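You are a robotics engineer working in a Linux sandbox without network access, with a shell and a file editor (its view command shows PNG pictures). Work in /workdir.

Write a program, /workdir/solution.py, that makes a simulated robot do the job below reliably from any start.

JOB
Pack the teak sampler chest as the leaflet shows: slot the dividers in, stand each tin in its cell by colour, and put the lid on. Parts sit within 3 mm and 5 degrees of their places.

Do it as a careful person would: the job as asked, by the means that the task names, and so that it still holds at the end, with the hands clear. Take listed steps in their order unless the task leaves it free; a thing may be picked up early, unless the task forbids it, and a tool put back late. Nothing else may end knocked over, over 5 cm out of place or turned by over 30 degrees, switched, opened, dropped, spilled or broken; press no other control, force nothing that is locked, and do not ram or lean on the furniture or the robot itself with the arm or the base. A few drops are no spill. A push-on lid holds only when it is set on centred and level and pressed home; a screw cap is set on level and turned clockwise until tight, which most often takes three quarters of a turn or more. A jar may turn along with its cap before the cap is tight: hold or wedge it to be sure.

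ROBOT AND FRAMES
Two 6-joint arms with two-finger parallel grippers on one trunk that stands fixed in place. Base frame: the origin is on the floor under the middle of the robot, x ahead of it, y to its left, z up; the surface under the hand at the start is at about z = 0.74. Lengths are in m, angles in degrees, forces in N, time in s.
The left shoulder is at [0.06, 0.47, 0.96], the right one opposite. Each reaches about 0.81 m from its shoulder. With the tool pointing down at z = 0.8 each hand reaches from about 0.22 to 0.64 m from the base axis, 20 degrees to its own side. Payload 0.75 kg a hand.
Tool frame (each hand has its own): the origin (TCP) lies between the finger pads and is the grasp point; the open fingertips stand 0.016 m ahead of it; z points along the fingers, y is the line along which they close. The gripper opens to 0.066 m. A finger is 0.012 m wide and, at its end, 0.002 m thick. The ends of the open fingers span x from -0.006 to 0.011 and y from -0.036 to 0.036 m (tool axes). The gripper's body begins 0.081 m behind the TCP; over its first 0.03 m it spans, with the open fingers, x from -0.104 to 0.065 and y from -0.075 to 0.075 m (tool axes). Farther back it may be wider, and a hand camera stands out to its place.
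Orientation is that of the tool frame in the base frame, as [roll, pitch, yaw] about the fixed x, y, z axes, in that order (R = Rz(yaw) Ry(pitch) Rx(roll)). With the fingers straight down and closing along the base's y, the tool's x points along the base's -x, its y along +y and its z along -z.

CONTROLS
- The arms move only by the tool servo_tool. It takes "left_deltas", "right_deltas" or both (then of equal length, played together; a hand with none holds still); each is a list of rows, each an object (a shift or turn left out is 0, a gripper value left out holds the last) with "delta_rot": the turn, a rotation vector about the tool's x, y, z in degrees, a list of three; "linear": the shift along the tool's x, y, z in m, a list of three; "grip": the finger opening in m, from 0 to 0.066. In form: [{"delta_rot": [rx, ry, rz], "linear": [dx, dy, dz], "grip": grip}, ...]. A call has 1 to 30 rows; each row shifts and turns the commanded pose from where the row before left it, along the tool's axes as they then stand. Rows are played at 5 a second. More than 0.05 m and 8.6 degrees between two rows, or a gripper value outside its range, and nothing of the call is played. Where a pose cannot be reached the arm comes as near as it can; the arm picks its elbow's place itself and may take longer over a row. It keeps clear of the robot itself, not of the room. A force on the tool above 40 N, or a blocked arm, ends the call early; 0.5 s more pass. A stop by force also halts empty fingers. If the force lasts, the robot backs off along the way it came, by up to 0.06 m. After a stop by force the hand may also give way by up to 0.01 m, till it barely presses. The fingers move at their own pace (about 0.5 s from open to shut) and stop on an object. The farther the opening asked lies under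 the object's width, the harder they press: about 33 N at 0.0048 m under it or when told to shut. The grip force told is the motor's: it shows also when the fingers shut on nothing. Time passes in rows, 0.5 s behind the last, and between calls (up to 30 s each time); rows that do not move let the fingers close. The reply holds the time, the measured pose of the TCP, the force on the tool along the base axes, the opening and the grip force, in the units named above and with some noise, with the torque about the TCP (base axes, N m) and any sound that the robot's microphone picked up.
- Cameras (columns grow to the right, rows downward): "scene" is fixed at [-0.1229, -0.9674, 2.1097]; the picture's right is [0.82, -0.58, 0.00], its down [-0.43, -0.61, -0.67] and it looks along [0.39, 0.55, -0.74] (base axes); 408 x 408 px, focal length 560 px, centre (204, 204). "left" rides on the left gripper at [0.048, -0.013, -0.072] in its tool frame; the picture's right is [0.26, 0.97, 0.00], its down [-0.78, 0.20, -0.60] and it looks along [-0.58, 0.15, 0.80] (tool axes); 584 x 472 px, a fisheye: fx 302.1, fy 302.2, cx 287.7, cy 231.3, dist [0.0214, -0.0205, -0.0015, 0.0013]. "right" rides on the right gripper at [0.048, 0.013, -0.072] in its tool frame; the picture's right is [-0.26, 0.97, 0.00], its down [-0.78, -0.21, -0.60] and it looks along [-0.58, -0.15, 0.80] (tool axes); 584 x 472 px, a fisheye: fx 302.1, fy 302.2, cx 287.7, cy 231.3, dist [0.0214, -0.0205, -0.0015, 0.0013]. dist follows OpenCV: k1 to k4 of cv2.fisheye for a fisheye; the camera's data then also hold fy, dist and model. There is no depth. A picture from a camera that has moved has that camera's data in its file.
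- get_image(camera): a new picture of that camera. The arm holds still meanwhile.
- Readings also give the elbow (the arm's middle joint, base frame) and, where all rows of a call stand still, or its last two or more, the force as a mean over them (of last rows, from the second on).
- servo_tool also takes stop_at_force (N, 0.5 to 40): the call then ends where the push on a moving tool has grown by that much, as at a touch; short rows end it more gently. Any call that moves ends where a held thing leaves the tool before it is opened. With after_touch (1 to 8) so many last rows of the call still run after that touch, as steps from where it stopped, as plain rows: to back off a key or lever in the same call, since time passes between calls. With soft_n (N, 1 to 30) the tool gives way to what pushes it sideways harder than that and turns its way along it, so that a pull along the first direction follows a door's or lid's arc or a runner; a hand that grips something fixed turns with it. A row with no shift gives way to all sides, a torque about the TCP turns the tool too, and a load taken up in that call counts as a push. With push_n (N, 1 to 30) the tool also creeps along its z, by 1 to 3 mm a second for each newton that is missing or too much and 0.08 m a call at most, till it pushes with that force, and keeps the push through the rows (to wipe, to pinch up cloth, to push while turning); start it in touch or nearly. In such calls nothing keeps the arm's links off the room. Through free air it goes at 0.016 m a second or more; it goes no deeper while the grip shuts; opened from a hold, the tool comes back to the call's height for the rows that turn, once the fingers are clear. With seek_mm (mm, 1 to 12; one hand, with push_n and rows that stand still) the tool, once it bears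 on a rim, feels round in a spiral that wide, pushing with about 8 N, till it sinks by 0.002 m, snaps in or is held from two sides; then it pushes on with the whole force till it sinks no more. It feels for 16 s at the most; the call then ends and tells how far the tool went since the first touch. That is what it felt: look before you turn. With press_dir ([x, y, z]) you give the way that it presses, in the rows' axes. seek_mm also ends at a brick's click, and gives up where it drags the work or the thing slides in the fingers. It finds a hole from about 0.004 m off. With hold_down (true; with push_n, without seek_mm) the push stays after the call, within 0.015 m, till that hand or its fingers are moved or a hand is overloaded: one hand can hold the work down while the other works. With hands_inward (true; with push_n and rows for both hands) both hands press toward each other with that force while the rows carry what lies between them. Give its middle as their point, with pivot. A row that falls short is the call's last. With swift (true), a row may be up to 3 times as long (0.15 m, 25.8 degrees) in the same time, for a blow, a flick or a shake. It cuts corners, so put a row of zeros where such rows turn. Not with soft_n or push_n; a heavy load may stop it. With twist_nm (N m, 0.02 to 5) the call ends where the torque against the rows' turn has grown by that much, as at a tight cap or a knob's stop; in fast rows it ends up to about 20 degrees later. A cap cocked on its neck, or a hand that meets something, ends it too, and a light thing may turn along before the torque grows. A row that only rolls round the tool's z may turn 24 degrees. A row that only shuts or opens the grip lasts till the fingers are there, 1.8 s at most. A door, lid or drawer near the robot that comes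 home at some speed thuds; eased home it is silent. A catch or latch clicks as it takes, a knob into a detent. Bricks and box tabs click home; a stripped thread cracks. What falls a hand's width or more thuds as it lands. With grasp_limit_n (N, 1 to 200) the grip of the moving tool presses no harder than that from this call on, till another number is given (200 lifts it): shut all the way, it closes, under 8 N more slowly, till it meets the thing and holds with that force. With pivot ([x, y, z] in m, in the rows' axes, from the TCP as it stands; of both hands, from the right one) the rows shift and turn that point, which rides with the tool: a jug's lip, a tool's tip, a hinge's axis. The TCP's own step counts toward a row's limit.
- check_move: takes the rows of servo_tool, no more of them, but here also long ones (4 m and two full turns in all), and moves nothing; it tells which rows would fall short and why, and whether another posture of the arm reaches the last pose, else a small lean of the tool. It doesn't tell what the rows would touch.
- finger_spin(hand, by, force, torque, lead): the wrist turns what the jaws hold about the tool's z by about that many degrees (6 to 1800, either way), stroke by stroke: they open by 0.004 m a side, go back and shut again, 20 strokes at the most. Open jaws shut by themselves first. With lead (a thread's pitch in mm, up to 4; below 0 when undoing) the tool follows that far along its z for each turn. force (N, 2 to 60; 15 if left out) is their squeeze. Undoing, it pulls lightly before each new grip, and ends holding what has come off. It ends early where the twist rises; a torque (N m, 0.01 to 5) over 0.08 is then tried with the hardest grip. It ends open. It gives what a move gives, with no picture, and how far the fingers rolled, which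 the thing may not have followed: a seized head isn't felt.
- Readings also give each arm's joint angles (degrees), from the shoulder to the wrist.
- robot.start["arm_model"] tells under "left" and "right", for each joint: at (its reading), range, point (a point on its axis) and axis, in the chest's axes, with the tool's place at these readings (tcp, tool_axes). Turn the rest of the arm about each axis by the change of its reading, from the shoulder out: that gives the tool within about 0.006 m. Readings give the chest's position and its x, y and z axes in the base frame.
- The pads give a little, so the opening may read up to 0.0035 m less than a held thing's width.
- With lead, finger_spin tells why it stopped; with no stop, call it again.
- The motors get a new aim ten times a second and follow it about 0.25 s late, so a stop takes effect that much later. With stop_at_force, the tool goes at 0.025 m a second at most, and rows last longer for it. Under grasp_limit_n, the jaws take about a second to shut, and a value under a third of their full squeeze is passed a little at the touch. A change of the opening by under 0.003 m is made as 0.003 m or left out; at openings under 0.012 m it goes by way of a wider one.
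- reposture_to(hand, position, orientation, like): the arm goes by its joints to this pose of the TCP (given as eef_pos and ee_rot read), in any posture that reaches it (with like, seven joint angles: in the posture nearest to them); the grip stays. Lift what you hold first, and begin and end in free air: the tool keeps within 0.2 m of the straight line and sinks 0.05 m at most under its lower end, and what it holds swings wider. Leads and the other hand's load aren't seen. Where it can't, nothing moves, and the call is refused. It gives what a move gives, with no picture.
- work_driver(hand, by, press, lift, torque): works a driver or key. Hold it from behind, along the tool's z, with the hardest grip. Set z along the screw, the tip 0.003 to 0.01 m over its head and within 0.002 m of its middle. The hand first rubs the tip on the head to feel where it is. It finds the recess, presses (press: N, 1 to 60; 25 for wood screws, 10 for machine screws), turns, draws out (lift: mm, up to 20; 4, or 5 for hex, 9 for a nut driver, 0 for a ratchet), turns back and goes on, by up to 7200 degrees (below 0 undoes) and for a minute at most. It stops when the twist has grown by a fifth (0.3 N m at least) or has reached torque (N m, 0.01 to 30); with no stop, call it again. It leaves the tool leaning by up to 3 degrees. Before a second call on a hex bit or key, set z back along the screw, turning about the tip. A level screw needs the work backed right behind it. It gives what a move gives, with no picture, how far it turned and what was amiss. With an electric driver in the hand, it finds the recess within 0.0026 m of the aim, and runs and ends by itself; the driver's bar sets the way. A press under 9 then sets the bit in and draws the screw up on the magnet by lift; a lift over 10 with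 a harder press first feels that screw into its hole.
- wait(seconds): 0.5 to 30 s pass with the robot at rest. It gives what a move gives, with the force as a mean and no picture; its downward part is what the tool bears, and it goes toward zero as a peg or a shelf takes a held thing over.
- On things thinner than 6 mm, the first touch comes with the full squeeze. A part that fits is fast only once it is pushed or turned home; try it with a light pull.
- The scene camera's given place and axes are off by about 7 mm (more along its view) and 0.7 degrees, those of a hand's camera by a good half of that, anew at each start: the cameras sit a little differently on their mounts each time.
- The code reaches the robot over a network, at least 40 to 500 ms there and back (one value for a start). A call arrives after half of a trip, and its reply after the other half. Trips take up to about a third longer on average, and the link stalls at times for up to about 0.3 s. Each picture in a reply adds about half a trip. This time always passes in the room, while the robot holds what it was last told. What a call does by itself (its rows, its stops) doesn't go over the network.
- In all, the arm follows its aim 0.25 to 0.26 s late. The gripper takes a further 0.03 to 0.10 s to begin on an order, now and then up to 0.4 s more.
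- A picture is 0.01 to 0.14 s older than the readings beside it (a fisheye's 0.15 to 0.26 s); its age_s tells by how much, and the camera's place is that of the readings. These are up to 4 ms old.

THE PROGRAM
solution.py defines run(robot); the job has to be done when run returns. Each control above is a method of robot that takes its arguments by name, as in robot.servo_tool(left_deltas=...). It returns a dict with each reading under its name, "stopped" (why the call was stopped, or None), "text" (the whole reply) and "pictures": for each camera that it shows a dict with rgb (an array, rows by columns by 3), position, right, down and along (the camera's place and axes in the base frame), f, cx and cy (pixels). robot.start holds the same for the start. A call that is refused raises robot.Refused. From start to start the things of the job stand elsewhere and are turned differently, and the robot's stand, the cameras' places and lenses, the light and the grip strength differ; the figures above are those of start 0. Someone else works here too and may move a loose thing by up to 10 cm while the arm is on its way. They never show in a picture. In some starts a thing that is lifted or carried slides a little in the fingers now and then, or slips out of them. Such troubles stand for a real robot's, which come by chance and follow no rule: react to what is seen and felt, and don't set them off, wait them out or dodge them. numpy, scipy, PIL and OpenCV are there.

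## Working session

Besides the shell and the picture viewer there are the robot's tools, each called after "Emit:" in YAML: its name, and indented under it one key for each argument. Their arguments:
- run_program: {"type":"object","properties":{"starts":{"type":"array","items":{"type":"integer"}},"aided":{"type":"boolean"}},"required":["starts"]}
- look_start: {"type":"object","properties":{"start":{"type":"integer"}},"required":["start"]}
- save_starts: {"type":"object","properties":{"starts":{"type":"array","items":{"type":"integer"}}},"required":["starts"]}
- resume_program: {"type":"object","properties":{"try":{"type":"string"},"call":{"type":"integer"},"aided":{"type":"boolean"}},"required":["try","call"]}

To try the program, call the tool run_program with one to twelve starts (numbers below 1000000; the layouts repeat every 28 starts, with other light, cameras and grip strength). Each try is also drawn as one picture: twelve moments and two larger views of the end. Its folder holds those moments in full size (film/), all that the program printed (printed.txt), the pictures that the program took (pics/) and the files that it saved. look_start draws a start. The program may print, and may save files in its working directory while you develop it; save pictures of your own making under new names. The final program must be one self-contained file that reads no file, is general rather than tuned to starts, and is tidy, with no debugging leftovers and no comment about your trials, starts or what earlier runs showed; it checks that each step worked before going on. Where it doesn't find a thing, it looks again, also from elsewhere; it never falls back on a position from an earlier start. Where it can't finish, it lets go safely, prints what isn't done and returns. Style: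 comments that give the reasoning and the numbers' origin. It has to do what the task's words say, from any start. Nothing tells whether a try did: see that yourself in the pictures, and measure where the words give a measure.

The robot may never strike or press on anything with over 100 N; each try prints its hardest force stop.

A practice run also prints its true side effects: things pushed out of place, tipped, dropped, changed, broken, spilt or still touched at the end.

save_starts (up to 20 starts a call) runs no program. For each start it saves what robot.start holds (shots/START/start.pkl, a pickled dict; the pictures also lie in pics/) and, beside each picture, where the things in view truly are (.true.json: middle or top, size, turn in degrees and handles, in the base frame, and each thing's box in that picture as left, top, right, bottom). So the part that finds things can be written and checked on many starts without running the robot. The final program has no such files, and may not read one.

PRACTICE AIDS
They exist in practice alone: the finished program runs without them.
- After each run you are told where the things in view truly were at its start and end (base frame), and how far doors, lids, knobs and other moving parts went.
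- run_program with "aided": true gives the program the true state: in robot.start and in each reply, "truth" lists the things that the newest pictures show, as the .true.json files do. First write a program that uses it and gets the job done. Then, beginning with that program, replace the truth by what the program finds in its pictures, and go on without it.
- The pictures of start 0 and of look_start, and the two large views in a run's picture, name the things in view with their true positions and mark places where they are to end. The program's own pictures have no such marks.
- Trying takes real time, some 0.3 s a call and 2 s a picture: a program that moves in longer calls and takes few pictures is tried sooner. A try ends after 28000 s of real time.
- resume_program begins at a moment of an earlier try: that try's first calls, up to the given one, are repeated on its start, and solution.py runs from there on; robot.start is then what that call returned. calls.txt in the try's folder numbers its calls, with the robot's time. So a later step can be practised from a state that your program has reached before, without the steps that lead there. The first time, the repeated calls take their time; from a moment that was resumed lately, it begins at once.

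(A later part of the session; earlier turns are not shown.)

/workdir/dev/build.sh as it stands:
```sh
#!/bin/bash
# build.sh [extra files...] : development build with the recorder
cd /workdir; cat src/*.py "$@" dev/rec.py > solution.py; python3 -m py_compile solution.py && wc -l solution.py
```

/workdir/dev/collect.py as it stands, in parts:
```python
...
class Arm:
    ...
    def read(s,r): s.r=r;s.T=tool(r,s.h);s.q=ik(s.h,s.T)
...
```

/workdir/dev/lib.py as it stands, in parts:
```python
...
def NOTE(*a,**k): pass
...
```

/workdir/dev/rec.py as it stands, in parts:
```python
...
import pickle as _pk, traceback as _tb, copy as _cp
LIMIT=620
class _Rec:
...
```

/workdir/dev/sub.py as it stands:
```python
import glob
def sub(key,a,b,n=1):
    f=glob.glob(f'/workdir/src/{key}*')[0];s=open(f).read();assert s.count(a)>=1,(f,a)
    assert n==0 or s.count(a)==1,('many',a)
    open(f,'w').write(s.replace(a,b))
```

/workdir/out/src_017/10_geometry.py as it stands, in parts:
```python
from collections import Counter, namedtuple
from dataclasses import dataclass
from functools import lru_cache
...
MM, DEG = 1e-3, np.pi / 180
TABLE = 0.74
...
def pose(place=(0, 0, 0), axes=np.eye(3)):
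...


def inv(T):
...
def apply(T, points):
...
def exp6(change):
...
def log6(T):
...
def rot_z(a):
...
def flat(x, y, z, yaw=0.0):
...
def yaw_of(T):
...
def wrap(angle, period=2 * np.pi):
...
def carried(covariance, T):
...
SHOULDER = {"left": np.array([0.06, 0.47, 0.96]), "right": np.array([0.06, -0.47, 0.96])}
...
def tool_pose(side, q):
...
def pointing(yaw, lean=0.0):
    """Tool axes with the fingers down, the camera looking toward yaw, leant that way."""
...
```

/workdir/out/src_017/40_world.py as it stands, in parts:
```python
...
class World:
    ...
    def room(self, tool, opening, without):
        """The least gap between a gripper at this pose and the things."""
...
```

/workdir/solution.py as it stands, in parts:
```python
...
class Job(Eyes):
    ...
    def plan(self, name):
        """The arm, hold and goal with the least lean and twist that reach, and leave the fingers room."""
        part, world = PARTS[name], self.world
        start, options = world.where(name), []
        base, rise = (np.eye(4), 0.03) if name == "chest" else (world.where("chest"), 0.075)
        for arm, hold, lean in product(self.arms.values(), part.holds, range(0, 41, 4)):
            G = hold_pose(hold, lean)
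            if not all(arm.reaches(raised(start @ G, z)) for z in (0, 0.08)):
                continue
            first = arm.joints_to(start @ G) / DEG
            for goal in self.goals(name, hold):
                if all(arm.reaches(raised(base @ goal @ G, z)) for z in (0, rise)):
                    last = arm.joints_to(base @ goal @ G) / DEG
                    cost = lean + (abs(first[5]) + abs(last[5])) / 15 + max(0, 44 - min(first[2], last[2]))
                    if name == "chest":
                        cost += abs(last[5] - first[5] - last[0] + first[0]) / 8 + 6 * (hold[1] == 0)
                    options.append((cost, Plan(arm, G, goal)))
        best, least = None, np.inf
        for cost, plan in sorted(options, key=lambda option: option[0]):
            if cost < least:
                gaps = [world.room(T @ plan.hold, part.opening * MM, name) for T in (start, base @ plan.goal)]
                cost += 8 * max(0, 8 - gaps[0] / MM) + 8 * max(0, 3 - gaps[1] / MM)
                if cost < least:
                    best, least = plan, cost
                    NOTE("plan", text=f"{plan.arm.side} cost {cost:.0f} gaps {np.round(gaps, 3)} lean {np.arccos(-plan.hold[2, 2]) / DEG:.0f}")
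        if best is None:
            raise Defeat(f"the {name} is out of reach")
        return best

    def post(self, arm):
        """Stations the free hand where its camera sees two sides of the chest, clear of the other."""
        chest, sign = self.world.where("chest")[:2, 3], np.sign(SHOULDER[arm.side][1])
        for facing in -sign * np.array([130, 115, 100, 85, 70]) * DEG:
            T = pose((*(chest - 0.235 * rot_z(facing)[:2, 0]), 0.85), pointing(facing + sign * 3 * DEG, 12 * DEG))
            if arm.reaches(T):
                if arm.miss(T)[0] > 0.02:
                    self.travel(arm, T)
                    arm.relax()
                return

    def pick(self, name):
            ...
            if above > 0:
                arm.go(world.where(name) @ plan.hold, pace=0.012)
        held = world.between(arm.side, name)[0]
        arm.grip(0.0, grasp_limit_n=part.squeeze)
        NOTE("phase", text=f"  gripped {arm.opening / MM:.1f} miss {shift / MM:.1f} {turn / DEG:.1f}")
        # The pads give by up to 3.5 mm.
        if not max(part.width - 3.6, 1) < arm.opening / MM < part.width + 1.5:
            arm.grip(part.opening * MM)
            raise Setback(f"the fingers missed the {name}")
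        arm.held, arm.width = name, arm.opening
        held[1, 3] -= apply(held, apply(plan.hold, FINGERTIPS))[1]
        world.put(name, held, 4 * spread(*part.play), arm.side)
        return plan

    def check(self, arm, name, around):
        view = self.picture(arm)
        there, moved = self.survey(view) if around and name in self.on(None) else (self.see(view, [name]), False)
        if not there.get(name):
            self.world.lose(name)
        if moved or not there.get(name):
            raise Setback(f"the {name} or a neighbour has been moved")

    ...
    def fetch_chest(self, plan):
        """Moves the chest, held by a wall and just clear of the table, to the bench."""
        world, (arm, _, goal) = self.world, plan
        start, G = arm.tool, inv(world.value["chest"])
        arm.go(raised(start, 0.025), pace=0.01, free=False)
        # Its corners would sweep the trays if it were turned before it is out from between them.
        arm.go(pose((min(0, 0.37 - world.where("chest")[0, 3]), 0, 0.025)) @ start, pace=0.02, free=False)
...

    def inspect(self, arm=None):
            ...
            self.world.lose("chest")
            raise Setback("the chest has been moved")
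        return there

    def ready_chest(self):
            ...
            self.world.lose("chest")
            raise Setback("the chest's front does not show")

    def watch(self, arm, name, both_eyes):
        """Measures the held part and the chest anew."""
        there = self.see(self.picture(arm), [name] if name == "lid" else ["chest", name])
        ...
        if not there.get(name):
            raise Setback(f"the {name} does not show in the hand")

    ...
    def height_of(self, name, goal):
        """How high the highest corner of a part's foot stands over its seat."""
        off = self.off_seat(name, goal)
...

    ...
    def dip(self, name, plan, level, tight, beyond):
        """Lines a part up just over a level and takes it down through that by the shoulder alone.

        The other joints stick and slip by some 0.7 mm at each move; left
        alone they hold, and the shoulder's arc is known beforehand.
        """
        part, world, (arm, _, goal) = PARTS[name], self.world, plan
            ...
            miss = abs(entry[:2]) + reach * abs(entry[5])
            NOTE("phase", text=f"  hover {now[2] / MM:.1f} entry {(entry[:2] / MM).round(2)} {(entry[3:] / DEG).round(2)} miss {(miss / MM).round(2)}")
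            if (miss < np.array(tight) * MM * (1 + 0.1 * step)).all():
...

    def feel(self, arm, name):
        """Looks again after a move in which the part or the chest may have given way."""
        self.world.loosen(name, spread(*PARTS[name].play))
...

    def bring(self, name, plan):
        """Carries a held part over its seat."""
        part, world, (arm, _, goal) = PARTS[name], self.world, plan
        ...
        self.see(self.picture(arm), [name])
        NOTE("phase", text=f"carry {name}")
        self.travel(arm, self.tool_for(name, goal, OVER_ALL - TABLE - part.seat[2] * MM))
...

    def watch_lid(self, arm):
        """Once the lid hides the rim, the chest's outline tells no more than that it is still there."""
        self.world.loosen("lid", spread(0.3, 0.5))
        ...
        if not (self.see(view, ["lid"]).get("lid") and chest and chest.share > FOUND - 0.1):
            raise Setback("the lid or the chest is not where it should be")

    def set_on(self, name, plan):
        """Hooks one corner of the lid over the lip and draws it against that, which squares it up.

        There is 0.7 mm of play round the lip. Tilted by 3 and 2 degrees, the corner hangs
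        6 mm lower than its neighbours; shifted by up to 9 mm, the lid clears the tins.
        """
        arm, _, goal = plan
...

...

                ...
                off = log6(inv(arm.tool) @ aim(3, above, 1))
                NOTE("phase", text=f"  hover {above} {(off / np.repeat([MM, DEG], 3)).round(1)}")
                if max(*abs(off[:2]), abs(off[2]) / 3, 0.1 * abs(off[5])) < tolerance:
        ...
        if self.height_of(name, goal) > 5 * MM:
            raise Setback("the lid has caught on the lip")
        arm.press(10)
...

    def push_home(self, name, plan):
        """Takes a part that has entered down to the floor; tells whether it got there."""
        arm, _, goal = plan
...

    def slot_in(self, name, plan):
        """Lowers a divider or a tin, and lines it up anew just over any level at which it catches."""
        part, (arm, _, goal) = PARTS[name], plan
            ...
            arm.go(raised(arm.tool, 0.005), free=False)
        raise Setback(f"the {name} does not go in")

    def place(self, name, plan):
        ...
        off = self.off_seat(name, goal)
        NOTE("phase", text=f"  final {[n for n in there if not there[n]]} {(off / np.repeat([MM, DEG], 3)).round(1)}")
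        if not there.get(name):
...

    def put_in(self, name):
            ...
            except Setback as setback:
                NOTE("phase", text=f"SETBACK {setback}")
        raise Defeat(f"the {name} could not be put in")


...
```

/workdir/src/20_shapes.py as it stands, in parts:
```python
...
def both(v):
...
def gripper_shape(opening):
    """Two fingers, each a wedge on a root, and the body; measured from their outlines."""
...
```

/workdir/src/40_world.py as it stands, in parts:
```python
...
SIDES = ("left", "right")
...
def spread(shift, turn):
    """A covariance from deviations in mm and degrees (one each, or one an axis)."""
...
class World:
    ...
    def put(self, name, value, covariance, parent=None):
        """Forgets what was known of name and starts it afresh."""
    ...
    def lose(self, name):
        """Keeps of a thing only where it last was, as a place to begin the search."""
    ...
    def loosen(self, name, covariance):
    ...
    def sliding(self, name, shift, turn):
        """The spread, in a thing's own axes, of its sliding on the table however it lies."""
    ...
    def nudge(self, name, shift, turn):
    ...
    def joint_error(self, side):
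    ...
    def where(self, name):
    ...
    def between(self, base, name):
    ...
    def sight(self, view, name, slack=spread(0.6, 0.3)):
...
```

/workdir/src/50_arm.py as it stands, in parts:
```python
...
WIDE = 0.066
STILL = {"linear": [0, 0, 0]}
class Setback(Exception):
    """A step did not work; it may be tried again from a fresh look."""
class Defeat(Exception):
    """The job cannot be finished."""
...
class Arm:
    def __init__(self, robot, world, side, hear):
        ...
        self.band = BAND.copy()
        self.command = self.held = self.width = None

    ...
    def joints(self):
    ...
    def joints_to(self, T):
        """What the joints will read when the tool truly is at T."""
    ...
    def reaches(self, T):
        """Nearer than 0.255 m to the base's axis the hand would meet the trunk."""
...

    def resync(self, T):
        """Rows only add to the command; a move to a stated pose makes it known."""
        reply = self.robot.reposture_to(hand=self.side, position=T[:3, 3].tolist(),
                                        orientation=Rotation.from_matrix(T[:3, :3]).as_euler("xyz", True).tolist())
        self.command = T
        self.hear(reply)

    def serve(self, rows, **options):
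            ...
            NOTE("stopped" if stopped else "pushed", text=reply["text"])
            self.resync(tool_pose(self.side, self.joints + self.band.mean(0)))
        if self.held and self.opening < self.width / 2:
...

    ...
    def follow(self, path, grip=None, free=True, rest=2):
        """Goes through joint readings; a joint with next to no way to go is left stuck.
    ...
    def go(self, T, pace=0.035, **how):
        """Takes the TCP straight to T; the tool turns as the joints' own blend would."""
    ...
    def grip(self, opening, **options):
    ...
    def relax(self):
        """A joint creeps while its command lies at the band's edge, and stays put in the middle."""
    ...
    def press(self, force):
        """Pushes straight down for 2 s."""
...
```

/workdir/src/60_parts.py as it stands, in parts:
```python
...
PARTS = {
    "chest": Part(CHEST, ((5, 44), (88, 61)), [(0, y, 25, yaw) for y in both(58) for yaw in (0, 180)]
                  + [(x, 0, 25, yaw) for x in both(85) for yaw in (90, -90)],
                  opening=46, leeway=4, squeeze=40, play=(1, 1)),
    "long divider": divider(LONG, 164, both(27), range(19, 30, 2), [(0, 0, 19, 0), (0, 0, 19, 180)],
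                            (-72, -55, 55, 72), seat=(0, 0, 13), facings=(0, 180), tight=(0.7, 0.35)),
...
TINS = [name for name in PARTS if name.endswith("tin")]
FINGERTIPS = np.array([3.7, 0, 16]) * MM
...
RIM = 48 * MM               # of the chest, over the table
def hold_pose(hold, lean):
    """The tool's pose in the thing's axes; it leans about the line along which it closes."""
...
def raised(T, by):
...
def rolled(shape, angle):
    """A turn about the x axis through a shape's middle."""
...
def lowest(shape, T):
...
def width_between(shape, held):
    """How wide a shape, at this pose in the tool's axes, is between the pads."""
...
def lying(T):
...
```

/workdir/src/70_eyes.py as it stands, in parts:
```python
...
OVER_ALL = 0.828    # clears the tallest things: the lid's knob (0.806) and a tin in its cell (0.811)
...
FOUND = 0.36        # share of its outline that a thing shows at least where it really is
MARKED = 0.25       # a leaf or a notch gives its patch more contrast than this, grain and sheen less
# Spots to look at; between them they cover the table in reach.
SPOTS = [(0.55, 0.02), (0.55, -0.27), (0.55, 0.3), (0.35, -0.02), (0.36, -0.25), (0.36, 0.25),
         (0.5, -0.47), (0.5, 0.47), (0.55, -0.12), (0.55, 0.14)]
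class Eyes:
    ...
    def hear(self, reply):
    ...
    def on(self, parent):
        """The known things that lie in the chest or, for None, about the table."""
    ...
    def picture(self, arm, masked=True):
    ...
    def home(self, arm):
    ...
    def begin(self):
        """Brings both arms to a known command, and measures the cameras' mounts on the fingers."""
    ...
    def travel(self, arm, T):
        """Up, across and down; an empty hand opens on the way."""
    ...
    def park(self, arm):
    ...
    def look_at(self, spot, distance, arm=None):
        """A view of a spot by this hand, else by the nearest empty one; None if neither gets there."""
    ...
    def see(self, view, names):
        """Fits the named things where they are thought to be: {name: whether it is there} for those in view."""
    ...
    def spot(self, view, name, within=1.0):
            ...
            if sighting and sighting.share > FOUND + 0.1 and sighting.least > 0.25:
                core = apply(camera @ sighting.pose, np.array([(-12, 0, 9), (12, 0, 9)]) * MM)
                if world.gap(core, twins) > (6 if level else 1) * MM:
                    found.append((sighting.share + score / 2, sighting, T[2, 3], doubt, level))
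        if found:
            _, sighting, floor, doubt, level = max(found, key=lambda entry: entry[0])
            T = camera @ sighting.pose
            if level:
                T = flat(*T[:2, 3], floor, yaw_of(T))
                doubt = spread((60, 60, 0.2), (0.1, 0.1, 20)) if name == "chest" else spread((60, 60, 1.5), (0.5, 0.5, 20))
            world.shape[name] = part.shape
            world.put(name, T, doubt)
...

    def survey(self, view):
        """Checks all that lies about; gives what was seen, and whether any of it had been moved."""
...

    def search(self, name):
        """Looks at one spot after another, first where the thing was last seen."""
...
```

```bash
cd /workdir/dev && python3 - <<'E'
from sub import sub
sub('70','np.array([(-12, 0, 9), (12, 0, 9)]) * MM)','np.array(list(product(both(12), [0], (4, 29)))) * MM)')
sub('70','found.append((sighting.share + score / 2, sighting, T[2, 3], doubt, level))','found.append((sighting.share + score / 2, sighting, T, doubt, level))')
sub('70','''            _, sighting, floor, doubt, level = max(found, key=lambda entry: entry[0])
            T = camera @ sighting.pose
            if level:
                T = flat(*T[:2, 3], floor, yaw_of(T))
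                doubt = spread((60, 60, 0.2), (0.1, 0.1, 20)) if name == "chest" else spread((60, 60, 1.5), (0.5, 0.5, 20))
''','''            _, sighting, T, doubt, level = max(found, key=lambda entry: entry[0])
            if fallen and name not in (*TINS, "chest"):
                doubt = doubt + spread(0, 3)
            elif level:
                seen = camera @ sighting.pose
                T = flat(*seen[:2, 3], T[2, 3], yaw_of(seen))
                doubt = spread((60, 60, 0.2), (0.1, 0.1, 20)) if name == "chest" else spread((60, 60, 1.5), (0.5, 0.5, 20))
''')
s=open('/workdir/src/70_eyes.py').read()
s=s[:s.index('    def search(self')]+'''    def examine(self, name):
        """Looks at a fallen part from other sides, as one picture may mislead about its height, tilt and top."""
        for shift in ((-0.04, 0.11), (-0.04, -0.11), (-0.07, 0), (0, 0)):
            view = self.look_at(self.world.where(name)[:2, 3] + shift, 0.23)
            if view is None:
                continue
            self.see(view, [other for other in self.on(None) if other != name])
            sighting = self.world.sight(view, name) if name in self.world.shape else None
            if sighting and sighting.share > SURE:
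                self.see(view, [name])
                if name not in self.unsure:
                    return
            elif sighting or name not in self.world.shape:
                self.world.lose(name)
                self.spot(view, name, within=0.13)
                NOTE("state", eyes=self, view=view)

    def search(self, name):
        """Looks at one spot after another, first where the thing was last seen."""
        world, spots, lost = self.world, SPOTS, name in self.world.value
        NOTE("phase", text=f"search {name}")
        if lost:
            last = world.where(name)[:2, 3]
            spots = [last, *sorted(SPOTS, key=lambda spot: np.linalg.norm(spot - last))]
        for distance, spot in product((0.32, 0.25), spots):
            view = self.look_at(spot, distance)
            if view is None:
                continue
            self.survey(view)
            for missing in sorted(PARTS, key=lambda n: n != "lid"):
                if missing not in world.shape and (missing == name or missing not in world.value):
                    self.spot(view, missing)
            NOTE("state", eyes=self, view=view)
            if lost and name != "chest" and name in world.shape:
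                self.examine(name)
            if name in world.shape:
                return
        raise Defeat(f"the {name} is nowhere to be seen")
'''
s=s.replace('''MARKED = ''','''SURE = 0.55         # and more than this if it also lies as it is thought to
MARKED = ''',1)
open('/workdir/src/70_eyes.py','w').write(s)

sub('50','self.command = self.held = self.width = None','self.command = self.held = self.width = self.plan = None')
sub('50','''    def resync(self, T):
        """Rows only add to the command; a move to a stated pose makes it known."""
        reply = self.robot.reposture_to(hand=self.side, position=T[:3, 3].tolist(),
                                        orientation=Rotation.from_matrix(T[:3, :3]).as_euler("xyz", True).tolist())
        self.command = T
        self.hear(reply)
''','''    def resync(self, T=None):
        """Rows only add to the command; a move to a stated pose, by default the present one, makes it known."""
        for _ in range(3):
            self.command = tool_pose(self.side, self.joints + self.band.mean(0)) if T is None else T
            turn = Rotation.from_matrix(self.command[:3, :3]).as_euler("xyz", degrees=True)
            try:
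                return self.hear(self.robot.reposture_to(hand=self.side, position=self.command[:3, 3].tolist(),
                                                         orientation=turn.tolist()))
            except self.robot.Refused:
                NOTE("phase", text="REFUSED resync")
                self.hear(self.robot.servo_tool(**{self.side + "_deltas": [{"linear": [0, 0, -0.03]}, STILL, STILL]}))
        raise Defeat(f"the {self.side} arm is stuck")
''')
sub('50','self.resync(tool_pose(self.side, self.joints + self.band.mean(0)))','self.resync()')
E
cat > /workdir/src/75_hands.py <<'E'


# ---------------------------------------------------------------------------
# Taking things up, passing them on and putting them down
# ---------------------------------------------------------------------------

BENCH = (0.315, -0.005)         # the chest's place, across the table, where both arms reach every cell
MEETING = (0.43, 0, 0.97)       # where the hands meet, high enough to lie level over everything
LEANS = range(0, 41, 4)

# pose is the tool's in the thing's axes. goal is the thing's pose in the chest, the chest's
# own in the base frame, or None for a part that goes to the other hand.
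Hold = namedtuple("Hold", "pose lean opening")
Plan = namedtuple("Plan", "name arm hold goal")


def cheapest(options, surcharge):
    """The best of [(cost, option), ...]; the surcharge is slow to reckon, so only likely ones get it."""
    best, least = None, np.inf
    for cost, option in sorted(options, key=lambda entry: entry[0]):
        if cost < least and (cost := cost + surcharge(option)) < least:
            best, least = option, cost
            NOTE("plan", text=f"{option.arm.side} cost {cost:.0f} surcharge {surcharge(option):.0f} lean {option.hold.lean}")
    return best


class Hands(Eyes):
    def usual_holds(self, name, roll=0):
        part = PARTS[name]
        return [Hold(rolled(part.shape, roll) @ hold_pose(hold, lean), lean, part.opening * MM)
                for hold, lean in product(part.holds, LEANS)]

    def fallen_holds(self, name):
        """By its foot if a part stands on its head, else across it, 8 mm past its middle or just under it."""
        part, T = PARTS[name], self.world.where(name)
        if not lying(T):
            return self.usual_holds(name, np.pi)
        length, holds = T[:3, 2 if name in TINS else 0], []
        for along, about, lean in product(part.along, (0, np.pi), LEANS[::2]):
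            tips = apply(T, part.shape.middle) + along * MM * length
            tips[2] = max(tips[2] - 8 * MM, lowest(part.shape, T) - 1.5 * MM)
            G = inv(T) @ pose(tips, pointing(np.arctan2(length[1], length[0]) + about, lean * DEG)) @ pose(-FINGERTIPS)
            holds += [Hold(flat(0, 0, 0, spin * DEG) @ G, lean, round(width_between(part.shape, inv(G)), 3) + 0.012)
                      for spin in (range(-24, 25, 8) if name in TINS else [0])]
        return holds

    def goals(self, name, hold):
        if name == "chest":
            return [flat(*BENCH, TABLE, yaw) for yaw in both(np.pi / 2)]
        facing = np.arctan2(-hold.pose[0, 1], hold.pose[1, 1])
        return [flat(*np.array(PARTS[name].seat) * MM, yaw * DEG - facing) for yaw in PARTS[name].facings]

    def aim(self, name, hold, back=0.0):
        """The tool's pose for a hold, or so far short of it.

        On a part that leans the fingers close level, which rights it.
        """
        T = self.world.where(name)
        tool = T @ hold.pose
        if self.world.parent[name] in SIDES:
            return tool @ pose((0, 0, -back))
        roll = 0 if lying(T) else np.arctan(-tool[2, 1] / tool[2, 2])
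        return raised(tool @ pose(FINGERTIPS) @ exp6([0, 0, 0, roll, 0, 0]) @ pose(-FINGERTIPS), back)

    @staticmethod
    def effort(arm, tool, rise):
        """Lean, twist and a stretched elbow cost precision; in degrees of lean, for either end of the way."""
        if not (arm.reaches(tool) and arm.reaches(raised(tool, rise))):
            return np.inf
        q = arm.joints_to(tool) / DEG
        return np.arccos(min(-tool[2, 2], 1)) / DEG / 2 + abs(q[5]) / 15 + max(0, 44 - q[2])

    def plan(self, name):
        """The arm, hold and goal that take the least effort and leave the fingers room."""
        world, giver = self.world, self.arms.get(self.world.parent[name])
        fallen = not giver and world.where(name)[2, 2] < np.cos(50 * DEG)
        base, rise = (np.eye(4), 0.03) if name == "chest" else (world.where("chest"), 0.075)
        things, options = [other for other in world.shape if other != name], []
        for arm, hold in product([self.other(giver)] if giver else self.arms.values(),
                                 self.fallen_holds(name) if fallen else self.usual_holds(name)):
            start = self.aim(name, hold)
            first = hold.lean / 2 if giver else self.effort(arm, start, 0.08)
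            if fallen:
                options.append((first, Plan(name, arm, hold, None)))
            elif first < np.inf:
                for goal in self.goals(name, hold):
                    cost = first + self.effort(arm, base @ goal @ hold.pose, rise)
                    if name == "chest":
                        # It is best turned little, and hangs less askew from a long wall.
                        cost += abs(wrap(yaw_of(goal) - yaw_of(world.where(name)))) / DEG / 8
                        cost += 6 * (abs(hold.pose[0, 3]) > 0.05)
                    options.append((cost, Plan(name, arm, hold, goal)))

        def cramped(plan):
            """8 for each mm that the gripper lacks of its room, at the start and at the goal."""
            points = gripper_shape(plan.hold.opening).points[::5]
            gap = world.gap(apply(self.aim(name, plan.hold), points), [giver.side] if giver else things)
            lack = max(0, (15 if giver else 8) - gap / MM)
            if not fallen:
                lack += max(0, 3 - world.gap(apply(base @ plan.goal @ plan.hold.pose, points), things) / MM)
            return 8 * lack

        best = cheapest(options, cramped)
        if best is None:
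            raise Defeat(f"the {name} is out of reach")
        return best

    def post(self, arm):
        """Stations the free hand where its camera sees two sides of the chest, clear of the other."""
        chest = self.world.where("chest")[:2, 3]
        for facing in -arm.outward * np.array([130, 115, 100, 85, 70]) * DEG:
            T = pose((*(chest - 0.235 * rot_z(facing)[:2, 0]), 0.85), pointing(facing + arm.outward * 3 * DEG, 12 * DEG))
            if arm.reaches(T):
                if arm.miss(T)[0] > 0.02:
                    self.travel(arm, T)
                    arm.relax()
                return

    def check(self, arm, name, around):
        """Makes sure that a thing, and if asked what lies round it, is where it was."""
        view = self.picture(arm)
        there, moved = self.survey(view) if around and name in self.on(None) else (self.see(view, [name]), False)
        if self.world.parent[name] in SIDES:
            return
        if not there.get(name):
            self.world.lose(name)
        if moved or not there.get(name):
            raise Setback(f"the {name} or a neighbour has been moved")

    def close_on(self, plan):
        """Goes in on a thing from 80 mm off, looking at it at each stage of the way, and grips it."""
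        (name, arm, hold, _), part, world = plan, PARTS[plan.name], self.world
        free = world.parent[name] not in SIDES
        way = (self.aim(name, hold, 1) - self.aim(name, hold))[:3, 3]
        top = ((apply(world.where(name), part.shape.corners) - apply(self.aim(name, hold), FINGERTIPS)) @ way).max()
        for back, tolerance in ((top + 0.014, 2 * part.leeway * MM), (0, part.leeway * MM)):
            for _ in range(4):
                self.check(arm, name, around=back > 0)
                if not arm.reaches(self.aim(name, hold)):
                    raise Setback(f"the {name} does not lie right for this hold")
                shift, turn = arm.miss(self.aim(name, hold, back))
                NOTE("phase", text=f"  hover {back / MM:.0f} {(log6(inv(arm.tool) @ self.aim(name, hold, back)) / np.repeat([MM, DEG], 3)).round(1)}")
                if shift < tolerance and turn < tolerance / MM * DEG:
                    break
                arm.go(self.aim(name, hold, back), pace=0.012, grip=hold.opening, free=free)
                world.loosen(name, spread(0.5, 0.3) if not free else world.sliding(name, 0.5, 0.3))
            if back > 0:
                arm.go(self.aim(name, hold), pace=0.012, free=free)
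        held = inv(arm.tool) @ self.aim(name, hold) @ inv(hold.pose)
        width = width_between(part.shape, inv(hold.pose))
        arm.grip(0.0, grasp_limit_n=part.squeeze)
        NOTE("phase", text=f"  gripped {arm.opening / MM:.1f} of {width / MM:.1f} miss {shift / MM:.1f} {turn / DEG:.1f}")
        # The pads give by up to 3.5 mm.
        if not max(width - 3.6 * MM, 1 * MM) < arm.opening < width + 2 * MM:
            arm.grip(hold.opening)
            raise Setback(f"the fingers missed the {name}")
        arm.held, arm.width, arm.plan = name, arm.opening, plan
        held[1, 3] -= apply(held @ hold.pose, FINGERTIPS)[1]
        world.put(name, held, 4 * spread(*part.play), arm.side)

    def pick(self, name):
        plan = self.plan(name)
        arm, other = plan.arm, self.other(plan.arm)
        NOTE("phase", text=f"pick {name} {arm.side} lean {plan.hold.lean} {'' if plan.goal is not None else 'fallen'}")
        if PARTS[name].watched and np.linalg.norm(self.world.where(name)[:2, 3] - other.tool[:2, 3]) > 0.3:
            self.post(other)
        else:
            self.park(other)
        self.travel(arm, self.aim(name, plan.hold, 0.08))
        self.world.nudge(name, 3, 2)
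        self.close_on(plan)

    def hand_over(self, giver):
        """Turns a fallen part in mid-air so that the other hand gets the usual hold on it."""
        name, world, taker = giver.held, self.world, self.other(giver)
        self.rise(giver)
        self.park(taker)
        plan, given = self.plan(name), inv(world.value[name])

        def strain(T):
            """A hand that points upward hangs down among the things."""
            return max(max(arm.strain(T @ G), 1.1 + 4 * ((T @ G)[2, 2] - 0.15)) for arm, G in
                       ((giver, given), (taker, plan.hold.pose)))

        T = min((pose(MEETING, axes) @ pose(-PARTS[name].shape.middle)
                 for axes in Rotation.random(6000, random_state=0).as_matrix()), key=strain)
        NOTE("phase", text=f"hand over {name} strain {strain(T):.2f} {(giver.joints_to(T @ given) / DEG).round()} {(taker.joints_to(T @ plan.hold.pose) / DEG).round()}")
        giver.go(T @ given, pace=0.025, free=False)
        giver.relax()
        taker.go(self.aim(name, plan.hold, 0.08), grip=plan.hold.opening, free=False)
        world.loosen(name, carried(spread(4, (8, 3, 3)), rolled(PARTS[name].shape, 0)))
        self.close_on(plan)
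        giver.held = None
        giver.grip(giver.plan.hold.opening)
        giver.go(giver.tool @ pose((0, 0, -0.07)), pace=0.015, free=False)
        self.park(giver)
        world.loosen(name, spread(1, 1.5))

    def let_go(self, arm, opening):
        arm.held = None
        arm.grip(opening)
        arm.go(raised(arm.tool, 0.055), pace=0.012, free=False)

    def put_down(self, arm):
        """Sets what a hand holds on the strip of table beside the bench, to be taken afresh."""
        name, shape = arm.held, PARTS[arm.held].shape
        T = pose(axes=pointing(-arm.outward * np.pi / 2, arm.plan.hold.lean * DEG))
        held = T @ self.world.value[name]
        T[:3, 3] = (BENCH[0], 0.23 * arm.outward, TABLE) - np.r_[apply(held, shape.middle)[:2], lowest(shape, held)]
        NOTE("phase", text=f"put down {name}")
        self.travel(arm, raised(T, 0.015))
        with suppress(Setback):
            arm.go(T, pace=0.005, free=False)
        self.world.lose(name)
        self.let_go(arm, arm.plan.hold.opening)
E
cd /workdir && sed -i 's/^from dataclasses import dataclass/from contextlib import suppress\nfrom dataclasses import dataclass/' src/10_geometry.py
cat > src/80_job.py <<'E'


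# ---------------------------------------------------------------------------
# The job
# ---------------------------------------------------------------------------

class Job(Hands):
    def __init__(self, robot):
        super().__init__(robot)
        self.unchecked = None       # the plan of what was last let go, until it has been looked at

    def chest_on_bench(self):
        chest = self.world.where("chest")
        return np.linalg.norm(chest[:2, 3] - BENCH) < 0.02 and abs(wrap(yaw_of(chest) - np.pi / 2, np.pi)) < 8 * DEG

    def fetch_chest(self, plan):
        """Moves the chest, held by a wall and just clear of the table, to the bench."""
        world, (_, arm, _, goal) = self.world, plan
        G = inv(world.value["chest"])
        start = raised(arm.tool, TABLE + 0.025 - world.where("chest")[2, 3])
        arm.go(start, pace=0.01, free=False)
        # Its corners would sweep the trays if it were turned before it is out from between them.
        arm.go(pose((min(0, 0.37 - world.where("chest")[0, 3]), 0, 0)) @ start, pace=0.02, free=False)
        arm.go(raised(goal @ G, 0.025), pace=0.02, free=False)
        arm.go(raised(goal @ G, 0.002), pace=0.008, free=False)
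        T = world.where("chest")
        world.put("chest", flat(*T[:2, 3], TABLE, yaw_of(T)), spread((8, 8, 0.2), (0.1, 0.1, 5)))
        self.unchecked = plan
        self.let_go(arm, 0.04)

    def read_plate(self):
        """The leaflet's rows are told from the brass plate at the front; either hand may see that side."""
        for arm in self.arms["right"], self.arms["left"]:
            if "chest" in self.unsure:
                self.park(self.other(arm))
                self.post(arm)
                self.see(self.picture(arm), ["chest"])
        if "chest" in self.unsure:
            self.world.lose("chest")
            raise Setback("the chest's front does not show")

    def watch(self, arm, name, both_eyes):
        """Measures the held part and the chest anew."""
        there = self.see(self.picture(arm), [name] if name == "lid" else ["chest", name])
        if both_eyes:
            second = self.see(self.picture(self.other(arm)), ["chest", name])
            there = {thing: there.get(thing) or second.get(thing) for thing in ("chest", name)}
        if not there.get("chest"):
            self.world.lose("chest")
            raise Setback("the chest has been moved")
        if not there.get(name):
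            raise Setback(f"the {name} does not show in the hand")

    def off_seat(self, name):
        return self.world.between("chest", name)[0][:3, 3] - np.array(PARTS[name].seat) * MM

    def height_of(self, name):
        """How high the highest corner of a part's foot stands over its seat."""
        slope = self.world.between("chest", name)[0][2, :2]
        return self.off_seat(name)[2] + PARTS[name].shape.corners.max(0)[:2] @ abs(slope)

    def seated(self, name):
        """Within 2.2 of the 3 mm allowed. A lid that is not down over the lip stands 8 mm high."""
        if name not in self.on("chest"):
            return False
        return self.height_of(name) < 4 * MM if name == "lid" else np.linalg.norm(self.off_seat(name)) < 2.2 * MM

    def tool_for(self, name, goal, above):
        return self.world.where("chest") @ raised(goal, above) @ inv(self.world.value[name])

    def dip(self, plan, level, tight, beyond):
        """Lines a part up just over a level and takes it down through that by the shoulder alone.

        The other joints stick and slip by some 0.7 mm at each move; left
        alone they hold, and the shoulder's arc is known beforehand.
        """
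        (name, arm, _, goal), part, world = plan, PARTS[plan.name], self.world
        reach = part.shape.corners.max(0)[1::-1] * part.watched
        for step in range(10):
            q = arm.joints_to(self.tool_for(name, goal, level))
            q[1] -= 0.55 * DEG
            if abs(q[1] - arm.joints[1]) < 0.15 * DEG:
                q[1] = arm.joints[1]
            arm.follow([q])
            self.watch(arm, name, part.watched and step == 0)
            target, true = world.where("chest") @ raised(goal, level), arm.joints + world.joint_error(arm.side)
            now, then = [log6(inv(target) @ tool_pose(arm.side, true + [0, d, 0, 0, 0, 0]) @ world.value[name])
                         for d in (0, DEG)]
            degrees = now[2] / (now[2] - then[2])
            entry = now + degrees * (then - now)
            miss = abs(entry[:2]) + reach * abs(entry[5])
            NOTE("phase", text=f"  hover {now[2] / MM:.1f} entry {(entry[:2] / MM).round(2)} {(entry[3:] / DEG).round(2)} miss {(miss / MM).round(2)}")
            if (miss < np.array(tight) * MM * (1 + 0.1 * step)).all():
                break
        arm.follow([arm.joints + [0, (degrees + beyond) * DEG * t, 0, 0, 0, 0] for t in (0.33, 0.67, 1)], free=False)
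        self.feel(arm, name)
        NOTE("phase", text=f"  dipped to {level / MM:.1f}: {self.height_of(name) / MM:.1f} {(self.off_seat(name) / MM).round(1)}")

    def feel(self, arm, name):
        """Looks again after a move in which the part or the chest may have given way."""
        self.world.loosen(name, spread(*PARTS[name].play))
        self.world.nudge("chest", 0.7, 0.4)
        self.watch(arm, name, PARTS[name].watched)

    def bring(self, plan):
        """Carries a held part over its seat."""
        (name, arm, _, goal), part, world = plan, PARTS[plan.name], self.world
        self.rise(arm)
        if "chest" not in world.shape:
            self.search("chest")
        if part.watched:
            self.post(self.other(arm))
        world.loosen(name, 4 * spread(*part.play))
        self.see(self.picture(arm), [name])
        NOTE("phase", text=f"carry {name}")
        if not arm.reaches(self.tool_for(name, goal, 0)):
            raise Setback(f"the {name} cannot be put in as it is held")
        self.travel(arm, self.tool_for(name, goal, OVER_ALL - TABLE - part.seat[2] * MM))
        world.loosen(name, 2 * spread(*part.play))
        world.nudge("chest", 2, 1)
        self.watch(arm, name, part.watched)

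    def watch_lid(self, arm):
        """Once the lid hides the rim, the chest's outline tells no more than that it is still there."""
        self.world.loosen("lid", spread(0.3, 0.5))
        self.see(self.picture(arm), ["lid"])
        view = self.picture(self.other(arm))
        chest = self.world.sight(view, "chest", spread(1, 0.5))
        if not (self.see(view, ["lid"]).get("lid") and chest and chest.share > FOUND - 0.1):
            raise Setback("the lid or the chest is not where it should be")

    def set_on(self, plan):
        """Hooks one corner of the lid over the lip and draws it against that, which squares it up.

        There is 0.7 mm of play round the lip. Tilted by 3 and 2 degrees, the corner hangs
        6 mm lower than its neighbours; shifted by up to 9 mm, the lid clears the tins.
        """
        name, arm, _, goal = plan
        x, y = -np.sign(apply(inv(self.world.where("chest") @ goal), SHOULDER[arm.side])[:2])

        def askew(outward, above, tilt):
            change = np.r_[np.array([x * outward, y * outward, above]) * MM, np.array([-3 * y, 2 * x, 0]) * tilt * DEG]
            return self.tool_for(name, goal @ exp6(change), 0)

        for above, tolerance in ((48, 4 * MM), (18, 1.5 * MM)):
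            for _ in range(4):
                off = log6(inv(arm.tool) @ askew(3, above, 1))
                NOTE("phase", text=f"  hover {above} {(off / np.repeat([MM, DEG], 3)).round(1)}")
                if max(*abs(off[:2]), abs(off[2]) / 3, 0.1 * abs(off[5])) < tolerance:
                    break
                arm.go(askew(3, above, 1), pace=0.008)
                if above == 48:
                    self.watch(arm, name, True)
                else:
                    self.watch_lid(arm)
        for stage in ((3, 8.5, 1), (-5, 8, 1), (-4, 0, 0), (0, -3, 0)):
            arm.go(askew(*stage), pace=0.003, free=False)
        self.watch_lid(arm)
        NOTE("phase", text=f"  down {self.height_of(name) / MM:.1f} {(self.off_seat(name) / MM).round(1)}")
        if self.height_of(name) > 5 * MM:
            raise Setback("the lid has caught on the lip")
        arm.press(10)
        self.watch_lid(arm)
        NOTE("phase", text=f"  pressed {self.height_of(name) / MM:.1f} {(self.off_seat(name) / MM).round(1)}")

    def push_home(self, plan):
        """Takes a part that has entered down to the floor; tells whether it got there."""
        name, arm, _, goal = plan
        if name in TINS:
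            # A tin has 3.5 mm of play each way, so its cell does not centre it.
            for _ in range(3):
                arm.go(self.tool_for(name, goal, 0.006), pace=0.006, free=False)
                self.dip(plan, 0, (0.8, 0.8), 0.25)
                if np.linalg.norm(self.off_seat(name)[:2]) < 1.3 * MM:
                    break
        else:
            arm.go(self.tool_for(name, goal, -0.003), pace=0.005, free=False)
            self.feel(arm, name)
            NOTE("phase", text=f"  pushed {self.height_of(name) / MM:.1f} {(self.off_seat(name) / MM).round(1)}")
            if 1.2 * MM < self.height_of(name) < 6 * MM:
                arm.press(8)
                self.feel(arm, name)
                NOTE("phase", text=f"  pressed {self.height_of(name) / MM:.1f} {(self.off_seat(name) / MM).round(1)}")
        return self.height_of(name) < 2 * MM

    def slot_in(self, plan):
        """Lowers a divider or a tin, and lines it up anew just over any level at which it catches."""
        (name, arm, _, goal), part = plan, PARTS[plan.name]
        level = RIM - part.seat[2] * MM
        arm.go(self.tool_for(name, goal, level + 0.012), pace=0.008)
        for _ in range(6):
            self.dip(plan, level, part.tight, 0.6)
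            if self.height_of(name) < level - 1 * MM:
                if self.push_home(plan):
                    return
                level = self.height_of(name)
            arm.go(raised(arm.tool, 0.005), free=False)
        raise Setback(f"the {name} does not go in")

    def place(self, plan):
        (name, arm, hold, goal), world = plan, self.world
        entered = name != "lid" and "chest" in world.shape and np.linalg.norm(self.off_seat(name)) < 6 * MM
        if not (entered and self.push_home(plan)):
            self.bring(plan)
            (self.set_on if name == "lid" else self.slot_in)(plan)
        doubt = spread((1.5, 1.5, 0.4), 0.2) if name in TINS else spread(1.5, 1)
        world.put(name, pose(self.off_seat(name) * (1, 1, 0)) @ goal, doubt, "chest")
        self.unchecked = plan
        self.let_go(arm, min(hold.opening, round(arm.width, 3) + 0.017))

    def inspect(self):
        """Looks at what was last let go: at the lid from the side, else down into the chest.

        The fingers may have shifted a neighbouring tin, so all of them are measured anew.
        """
        (name, arm, *_), world = self.unchecked, self.world
        if name == "lid" and name in world.shape:
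            there = self.see(self.picture(self.other(arm)), [name])
        else:
            view = self.look_at(world.where("chest")[:2, 3], 0.22, arm) or self.look_at(world.where("chest")[:2, 3], 0.22)
            world.nudge("chest", 3, 2)
            for tin in set(self.on("chest")) & set(TINS):
                world.nudge(tin, 0.5, 0)
            there = self.see(view, ["chest", *self.on("chest")]) if view else {}
            if not there.get("chest"):
                world.lose("chest")
                raise Setback("the chest has been moved")
        NOTE("phase", text=f"  final {[n for n in there if not there[n]]} " + " ".join(f"{n[:3]}{(self.off_seat(n) / MM).round(1)}" for n in self.on("chest") if n == name or np.linalg.norm(self.off_seat(n)) > 1.6 * MM))
        self.unchecked = None
        if not there.get(name):
            world.lose(name)

    def left_to_do(self):
        return [name for name in PARTS if name != "chest" and not self.seated(name)]

    def step(self, setbacks):
        """Does the next thing that the state of the work calls for."""
        arm = next((arm for arm in self.arms.values() if arm.held), None)
        if arm and setbacks[arm.held] >= 3:
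            setbacks[arm.held] = 0
            self.unchecked = arm.plan
            self.put_down(arm)
        elif arm and arm.plan.goal is None:
            self.hand_over(arm)
        elif arm:
            (self.fetch_chest if arm.held == "chest" else self.place)(arm.plan)
        elif "chest" not in self.world.shape:
            self.search("chest")
        elif self.unchecked:
            self.inspect()
        elif not self.on("chest") and not self.chest_on_bench():
            self.pick("chest")
        elif "chest" in self.unsure:
            self.read_plate()
        else:
            name = self.left_to_do()[0]
            (self.pick if name in self.world.shape else self.search)(name)

    def pack(self):
        """A part takes three steps if all goes well; a hold that fails three times is given up for a new one."""
        steps, setbacks = Counter(), Counter()
        while self.left_to_do() or self.unchecked:
            name = (self.left_to_do() or ["lid"])[0]
            steps[name] += 1
            if steps[name] > 36:
                raise Defeat(f"the {name} could not be put in")
            try:
                self.step(setbacks)
            except Setback as setback:
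                NOTE("phase", text=f"SETBACK {setback}")
                setbacks.update(arm.held for arm in self.arms.values() if arm.held)

    def withdraw(self):
        """Leaves both hands empty and clear of the work."""
        for arm in sorted(self.arms.values(), key=lambda arm: bool(arm.held)):
            with suppress(Setback, Defeat, self.robot.Refused):
                if arm.held:
                    self.put_down(arm)
                self.park(arm)


def run(robot):
    job = Job(robot)
    try:
        job.begin()
        job.pack()
        print("The chest is packed and closed.")
    except (Setback, Defeat, robot.Refused) as trouble:
        print(f"Stopped, as {trouble}. Not in place: {', '.join(job.left_to_do())}.")
    job.withdraw()
E
sed -i 's/^LIMIT=620/LIMIT=1100/' dev/rec.py; dev/build.sh
```

```text
1731 solution.py
```

```bash
cd /workdir/dev && python3 - <<'E'
from sub import sub
sub('75','world.loosen(name, carried(spread(4, (8, 3, 3)), rolled(PARTS[name].shape, 0)))','world.loosen(name, spread(4, (8, 3, 3)))')
sub('80','''        if part.watched:
            self.post(self.other(arm))
        world.loosen(name, 4''','''        (self.post if part.watched else self.park)(self.other(arm))
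        world.loosen(name, 4''')
E
cat > x_fall.py <<'E'


SCRIPT = {"yellow tin": "side", "black tin": "head", "white tin": "side"}
ONLY = list(SCRIPT)
_place, _left = Job.place, Job.left_to_do
Job.left_to_do = lambda job: [n for n in _left(job) if not ONLY or n in ONLY]


def place(job, plan):
    name, arm = plan.name, plan.arm
    how = SCRIPT.pop(name, None)
    rng = np.random.default_rng(int(abs(arm.tool[0, 3]) * 1e5))
    if how is None:
        return _place(job, plan)
    job.rise(arm)
    if how == "head":
        job.usual_holds = lambda n, roll=0: Job.usual_holds(job, n, np.pi)
        job.effort = lambda *a: 0
        try:
            job.hand_over(arm)
        finally:
            del job.usual_holds, job.effort
        job.put_down(job.other(arm))
    else:
        for _ in range(200):
            turn = [0, rng.choice([-1, 1]) * rng.uniform(55, 70), rng.normal(0, 10)] if name in TINS else [rng.choice([-1, 1]) * rng.uniform(10, 40), 0, rng.normal(0, 4)]
            if how == "straight":
                turn = rng.normal(0, 1.5, 3)
            T = raised(arm.tool, 0.0) @ exp6(np.r_[0, 0, 0, np.array(turn) * DEG])
            if arm.reaches(T):
                break
        arm.go(T, free=False)
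        arm.held = None
        arm.grip(WIDE)
        job.world.lose(name)
        arm.go(job.home(arm), free=False)
    NOTE("phase", text=f"DROPPED {name} 0")


Job.place = place
E
./build.sh dev/x_fall.py
```

```text
1770 solution.py
```

Emit:
run_program:
  starts: [0,2]
  aided: true

```text
start 0: the program ran to its end; ended at 296 s after 188 calls; force stops 0; side effects: none; picture: runs/018_start0/film.png
truly, at the start (base frame, m): teak chest middle [0.548, -0.022, 0.764], turned 7.0 degrees; long divider middle [0.587, 0.192, 0.76], turned 1.0 degrees; short divider middle [0.586, 0.232, 0.76], turned 1.0 degrees; short divider middle [0.588, 0.152, 0.76], turned 1.0 degrees; ginger tin middle [0.592, -0.311, 0.773], turned -50.0 degrees; smoked tin middle [0.52, -0.397, 0.773], turned -84.0 degrees; rosella tin middle [0.584, -0.233, 0.773], turned -67.0 degrees; oolong tin middle [0.512, -0.319, 0.773], turned -101.0 degrees; jasmine tin middle [0.6, -0.388, 0.773], turned -33.0 degrees; pandan tin middle [0.504, -0.242, 0.773], turned -118.0 degrees; teak lid middle [0.584, 0.333, 0.775], turned 1.0 degrees; tin tray middle [0.552, -0.315, 0.746], turned -84.0 degrees; woodwork tray middle [0.586, 0.267, 0.747], turned -89.0 degrees
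truly, at the end (base frame, m): teak chest middle [0.315, -0.006, 0.764], turned 91.0 degrees; long divider middle [0.587, 0.192, 0.76], turned 1.0 degrees; short divider middle [0.586, 0.232, 0.76], turned 1.0 degrees; short divider middle [0.588, 0.152, 0.76], turned 1.0 degrees; ginger tin middle [0.289, -0.061, 0.781], turned -20.0 degrees; smoked tin middle [0.287, -0.006, 0.781], turned -159.0 degrees; rosella tin middle [0.584, -0.233, 0.773], turned -67.0 degrees; oolong tin middle [0.512, -0.319, 0.773], turned -101.0 degrees; jasmine tin middle [0.341, -0.006, 0.781], turned -2.0 degrees; pandan tin middle [0.504, -0.242, 0.773], turned -118.0 degrees; teak lid middle [0.584, 0.333, 0.775], turned 1.0 degrees; tin tray middle [0.552, -0.315, 0.746], turned -84.0 degrees; green t-shirt middle [0.517, 0.553, 0.777], its own corners (two of the hem, then the upper outer ends) [[0.507, 0.469, 0.742], [0.489, 0.56, 0.742], [0.618, 0.569, 0.741], [0.442, 0.495, 0.741]], the middle of its top edge [0.586, 0.641, 0.747], 17% lying open; woodwork tray middle [0.586, 0.267, 0.747], turned -89.0 degrees
The chest is packed and closed.

start 2: the program ran to its end; ended at 466 s after 265 calls; force stops 0; side effects: none; picture: runs/018_start2/film.png
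truly, at the start (base frame, m): teak chest middle [0.57, 0.0, 0.764], turned 125.0 degrees; long divider middle [0.552, 0.255, 0.76], turned 1.0 degrees; short divider middle [0.551, 0.295, 0.76], turned 1.0 degrees; short divider middle [0.552, 0.215, 0.76], turned 1.0 degrees; ginger tin middle [0.578, -0.267, 0.773], turned -63.0 degrees; smoked tin middle [0.489, -0.335, 0.773], turned -97.0 degrees; rosella tin middle [0.587, -0.19, 0.773], turned -80.0 degrees; oolong tin middle [0.498, -0.258, 0.773], turned -114.0 degrees; jasmine tin middle [0.569, -0.345, 0.773], turned -46.0 degrees; pandan tin middle [0.507, -0.18, 0.773], turned -131.0 degrees; teak lid middle [0.549, 0.396, 0.775], turned 1.0 degrees; tin tray middle [0.538, -0.263, 0.746], turned -97.0 degrees; woodwork tray middle [0.55, 0.33, 0.747], turned -89.0 degrees
truly, at the end (base frame, m): teak chest middle [0.312, -0.014, 0.764], turned 89.0 degrees; long divider middle [0.552, 0.255, 0.76], turned 1.0 degrees; short divider middle [0.551, 0.295, 0.76], turned 1.0 degrees; short divider middle [0.552, 0.215, 0.76], turned 1.0 degrees; ginger tin middle [0.285, -0.068, 0.781], turned 40.0 degrees; smoked tin middle [0.286, -0.013, 0.781], turned 26.0 degrees; rosella tin middle [0.587, -0.19, 0.773], turned -80.0 degrees; oolong tin middle [0.498, -0.258, 0.773], turned -114.0 degrees; jasmine tin middle [0.339, -0.013, 0.781], turned 68.0 degrees; pandan tin middle [0.507, -0.18, 0.773], turned -131.0 degrees; teak lid middle [0.549, 0.396, 0.775], turned 1.0 degrees; woodwork tray middle [0.55, 0.33, 0.747], turned -89.0 degrees; tin tray middle [0.538, -0.263, 0.746], turned -97.0 degrees; green t-shirt middle [0.517, 0.603, 0.777], its own corners (two of the hem, then the upper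 outer ends) [[0.507, 0.519, 0.742], [0.489, 0.61, 0.742], [0.618, 0.619, 0.741], [0.442, 0.545, 0.741]], the middle of its top edge [0.586, 0.691, 0.747], 17% lying open
The chest is packed and closed.
```

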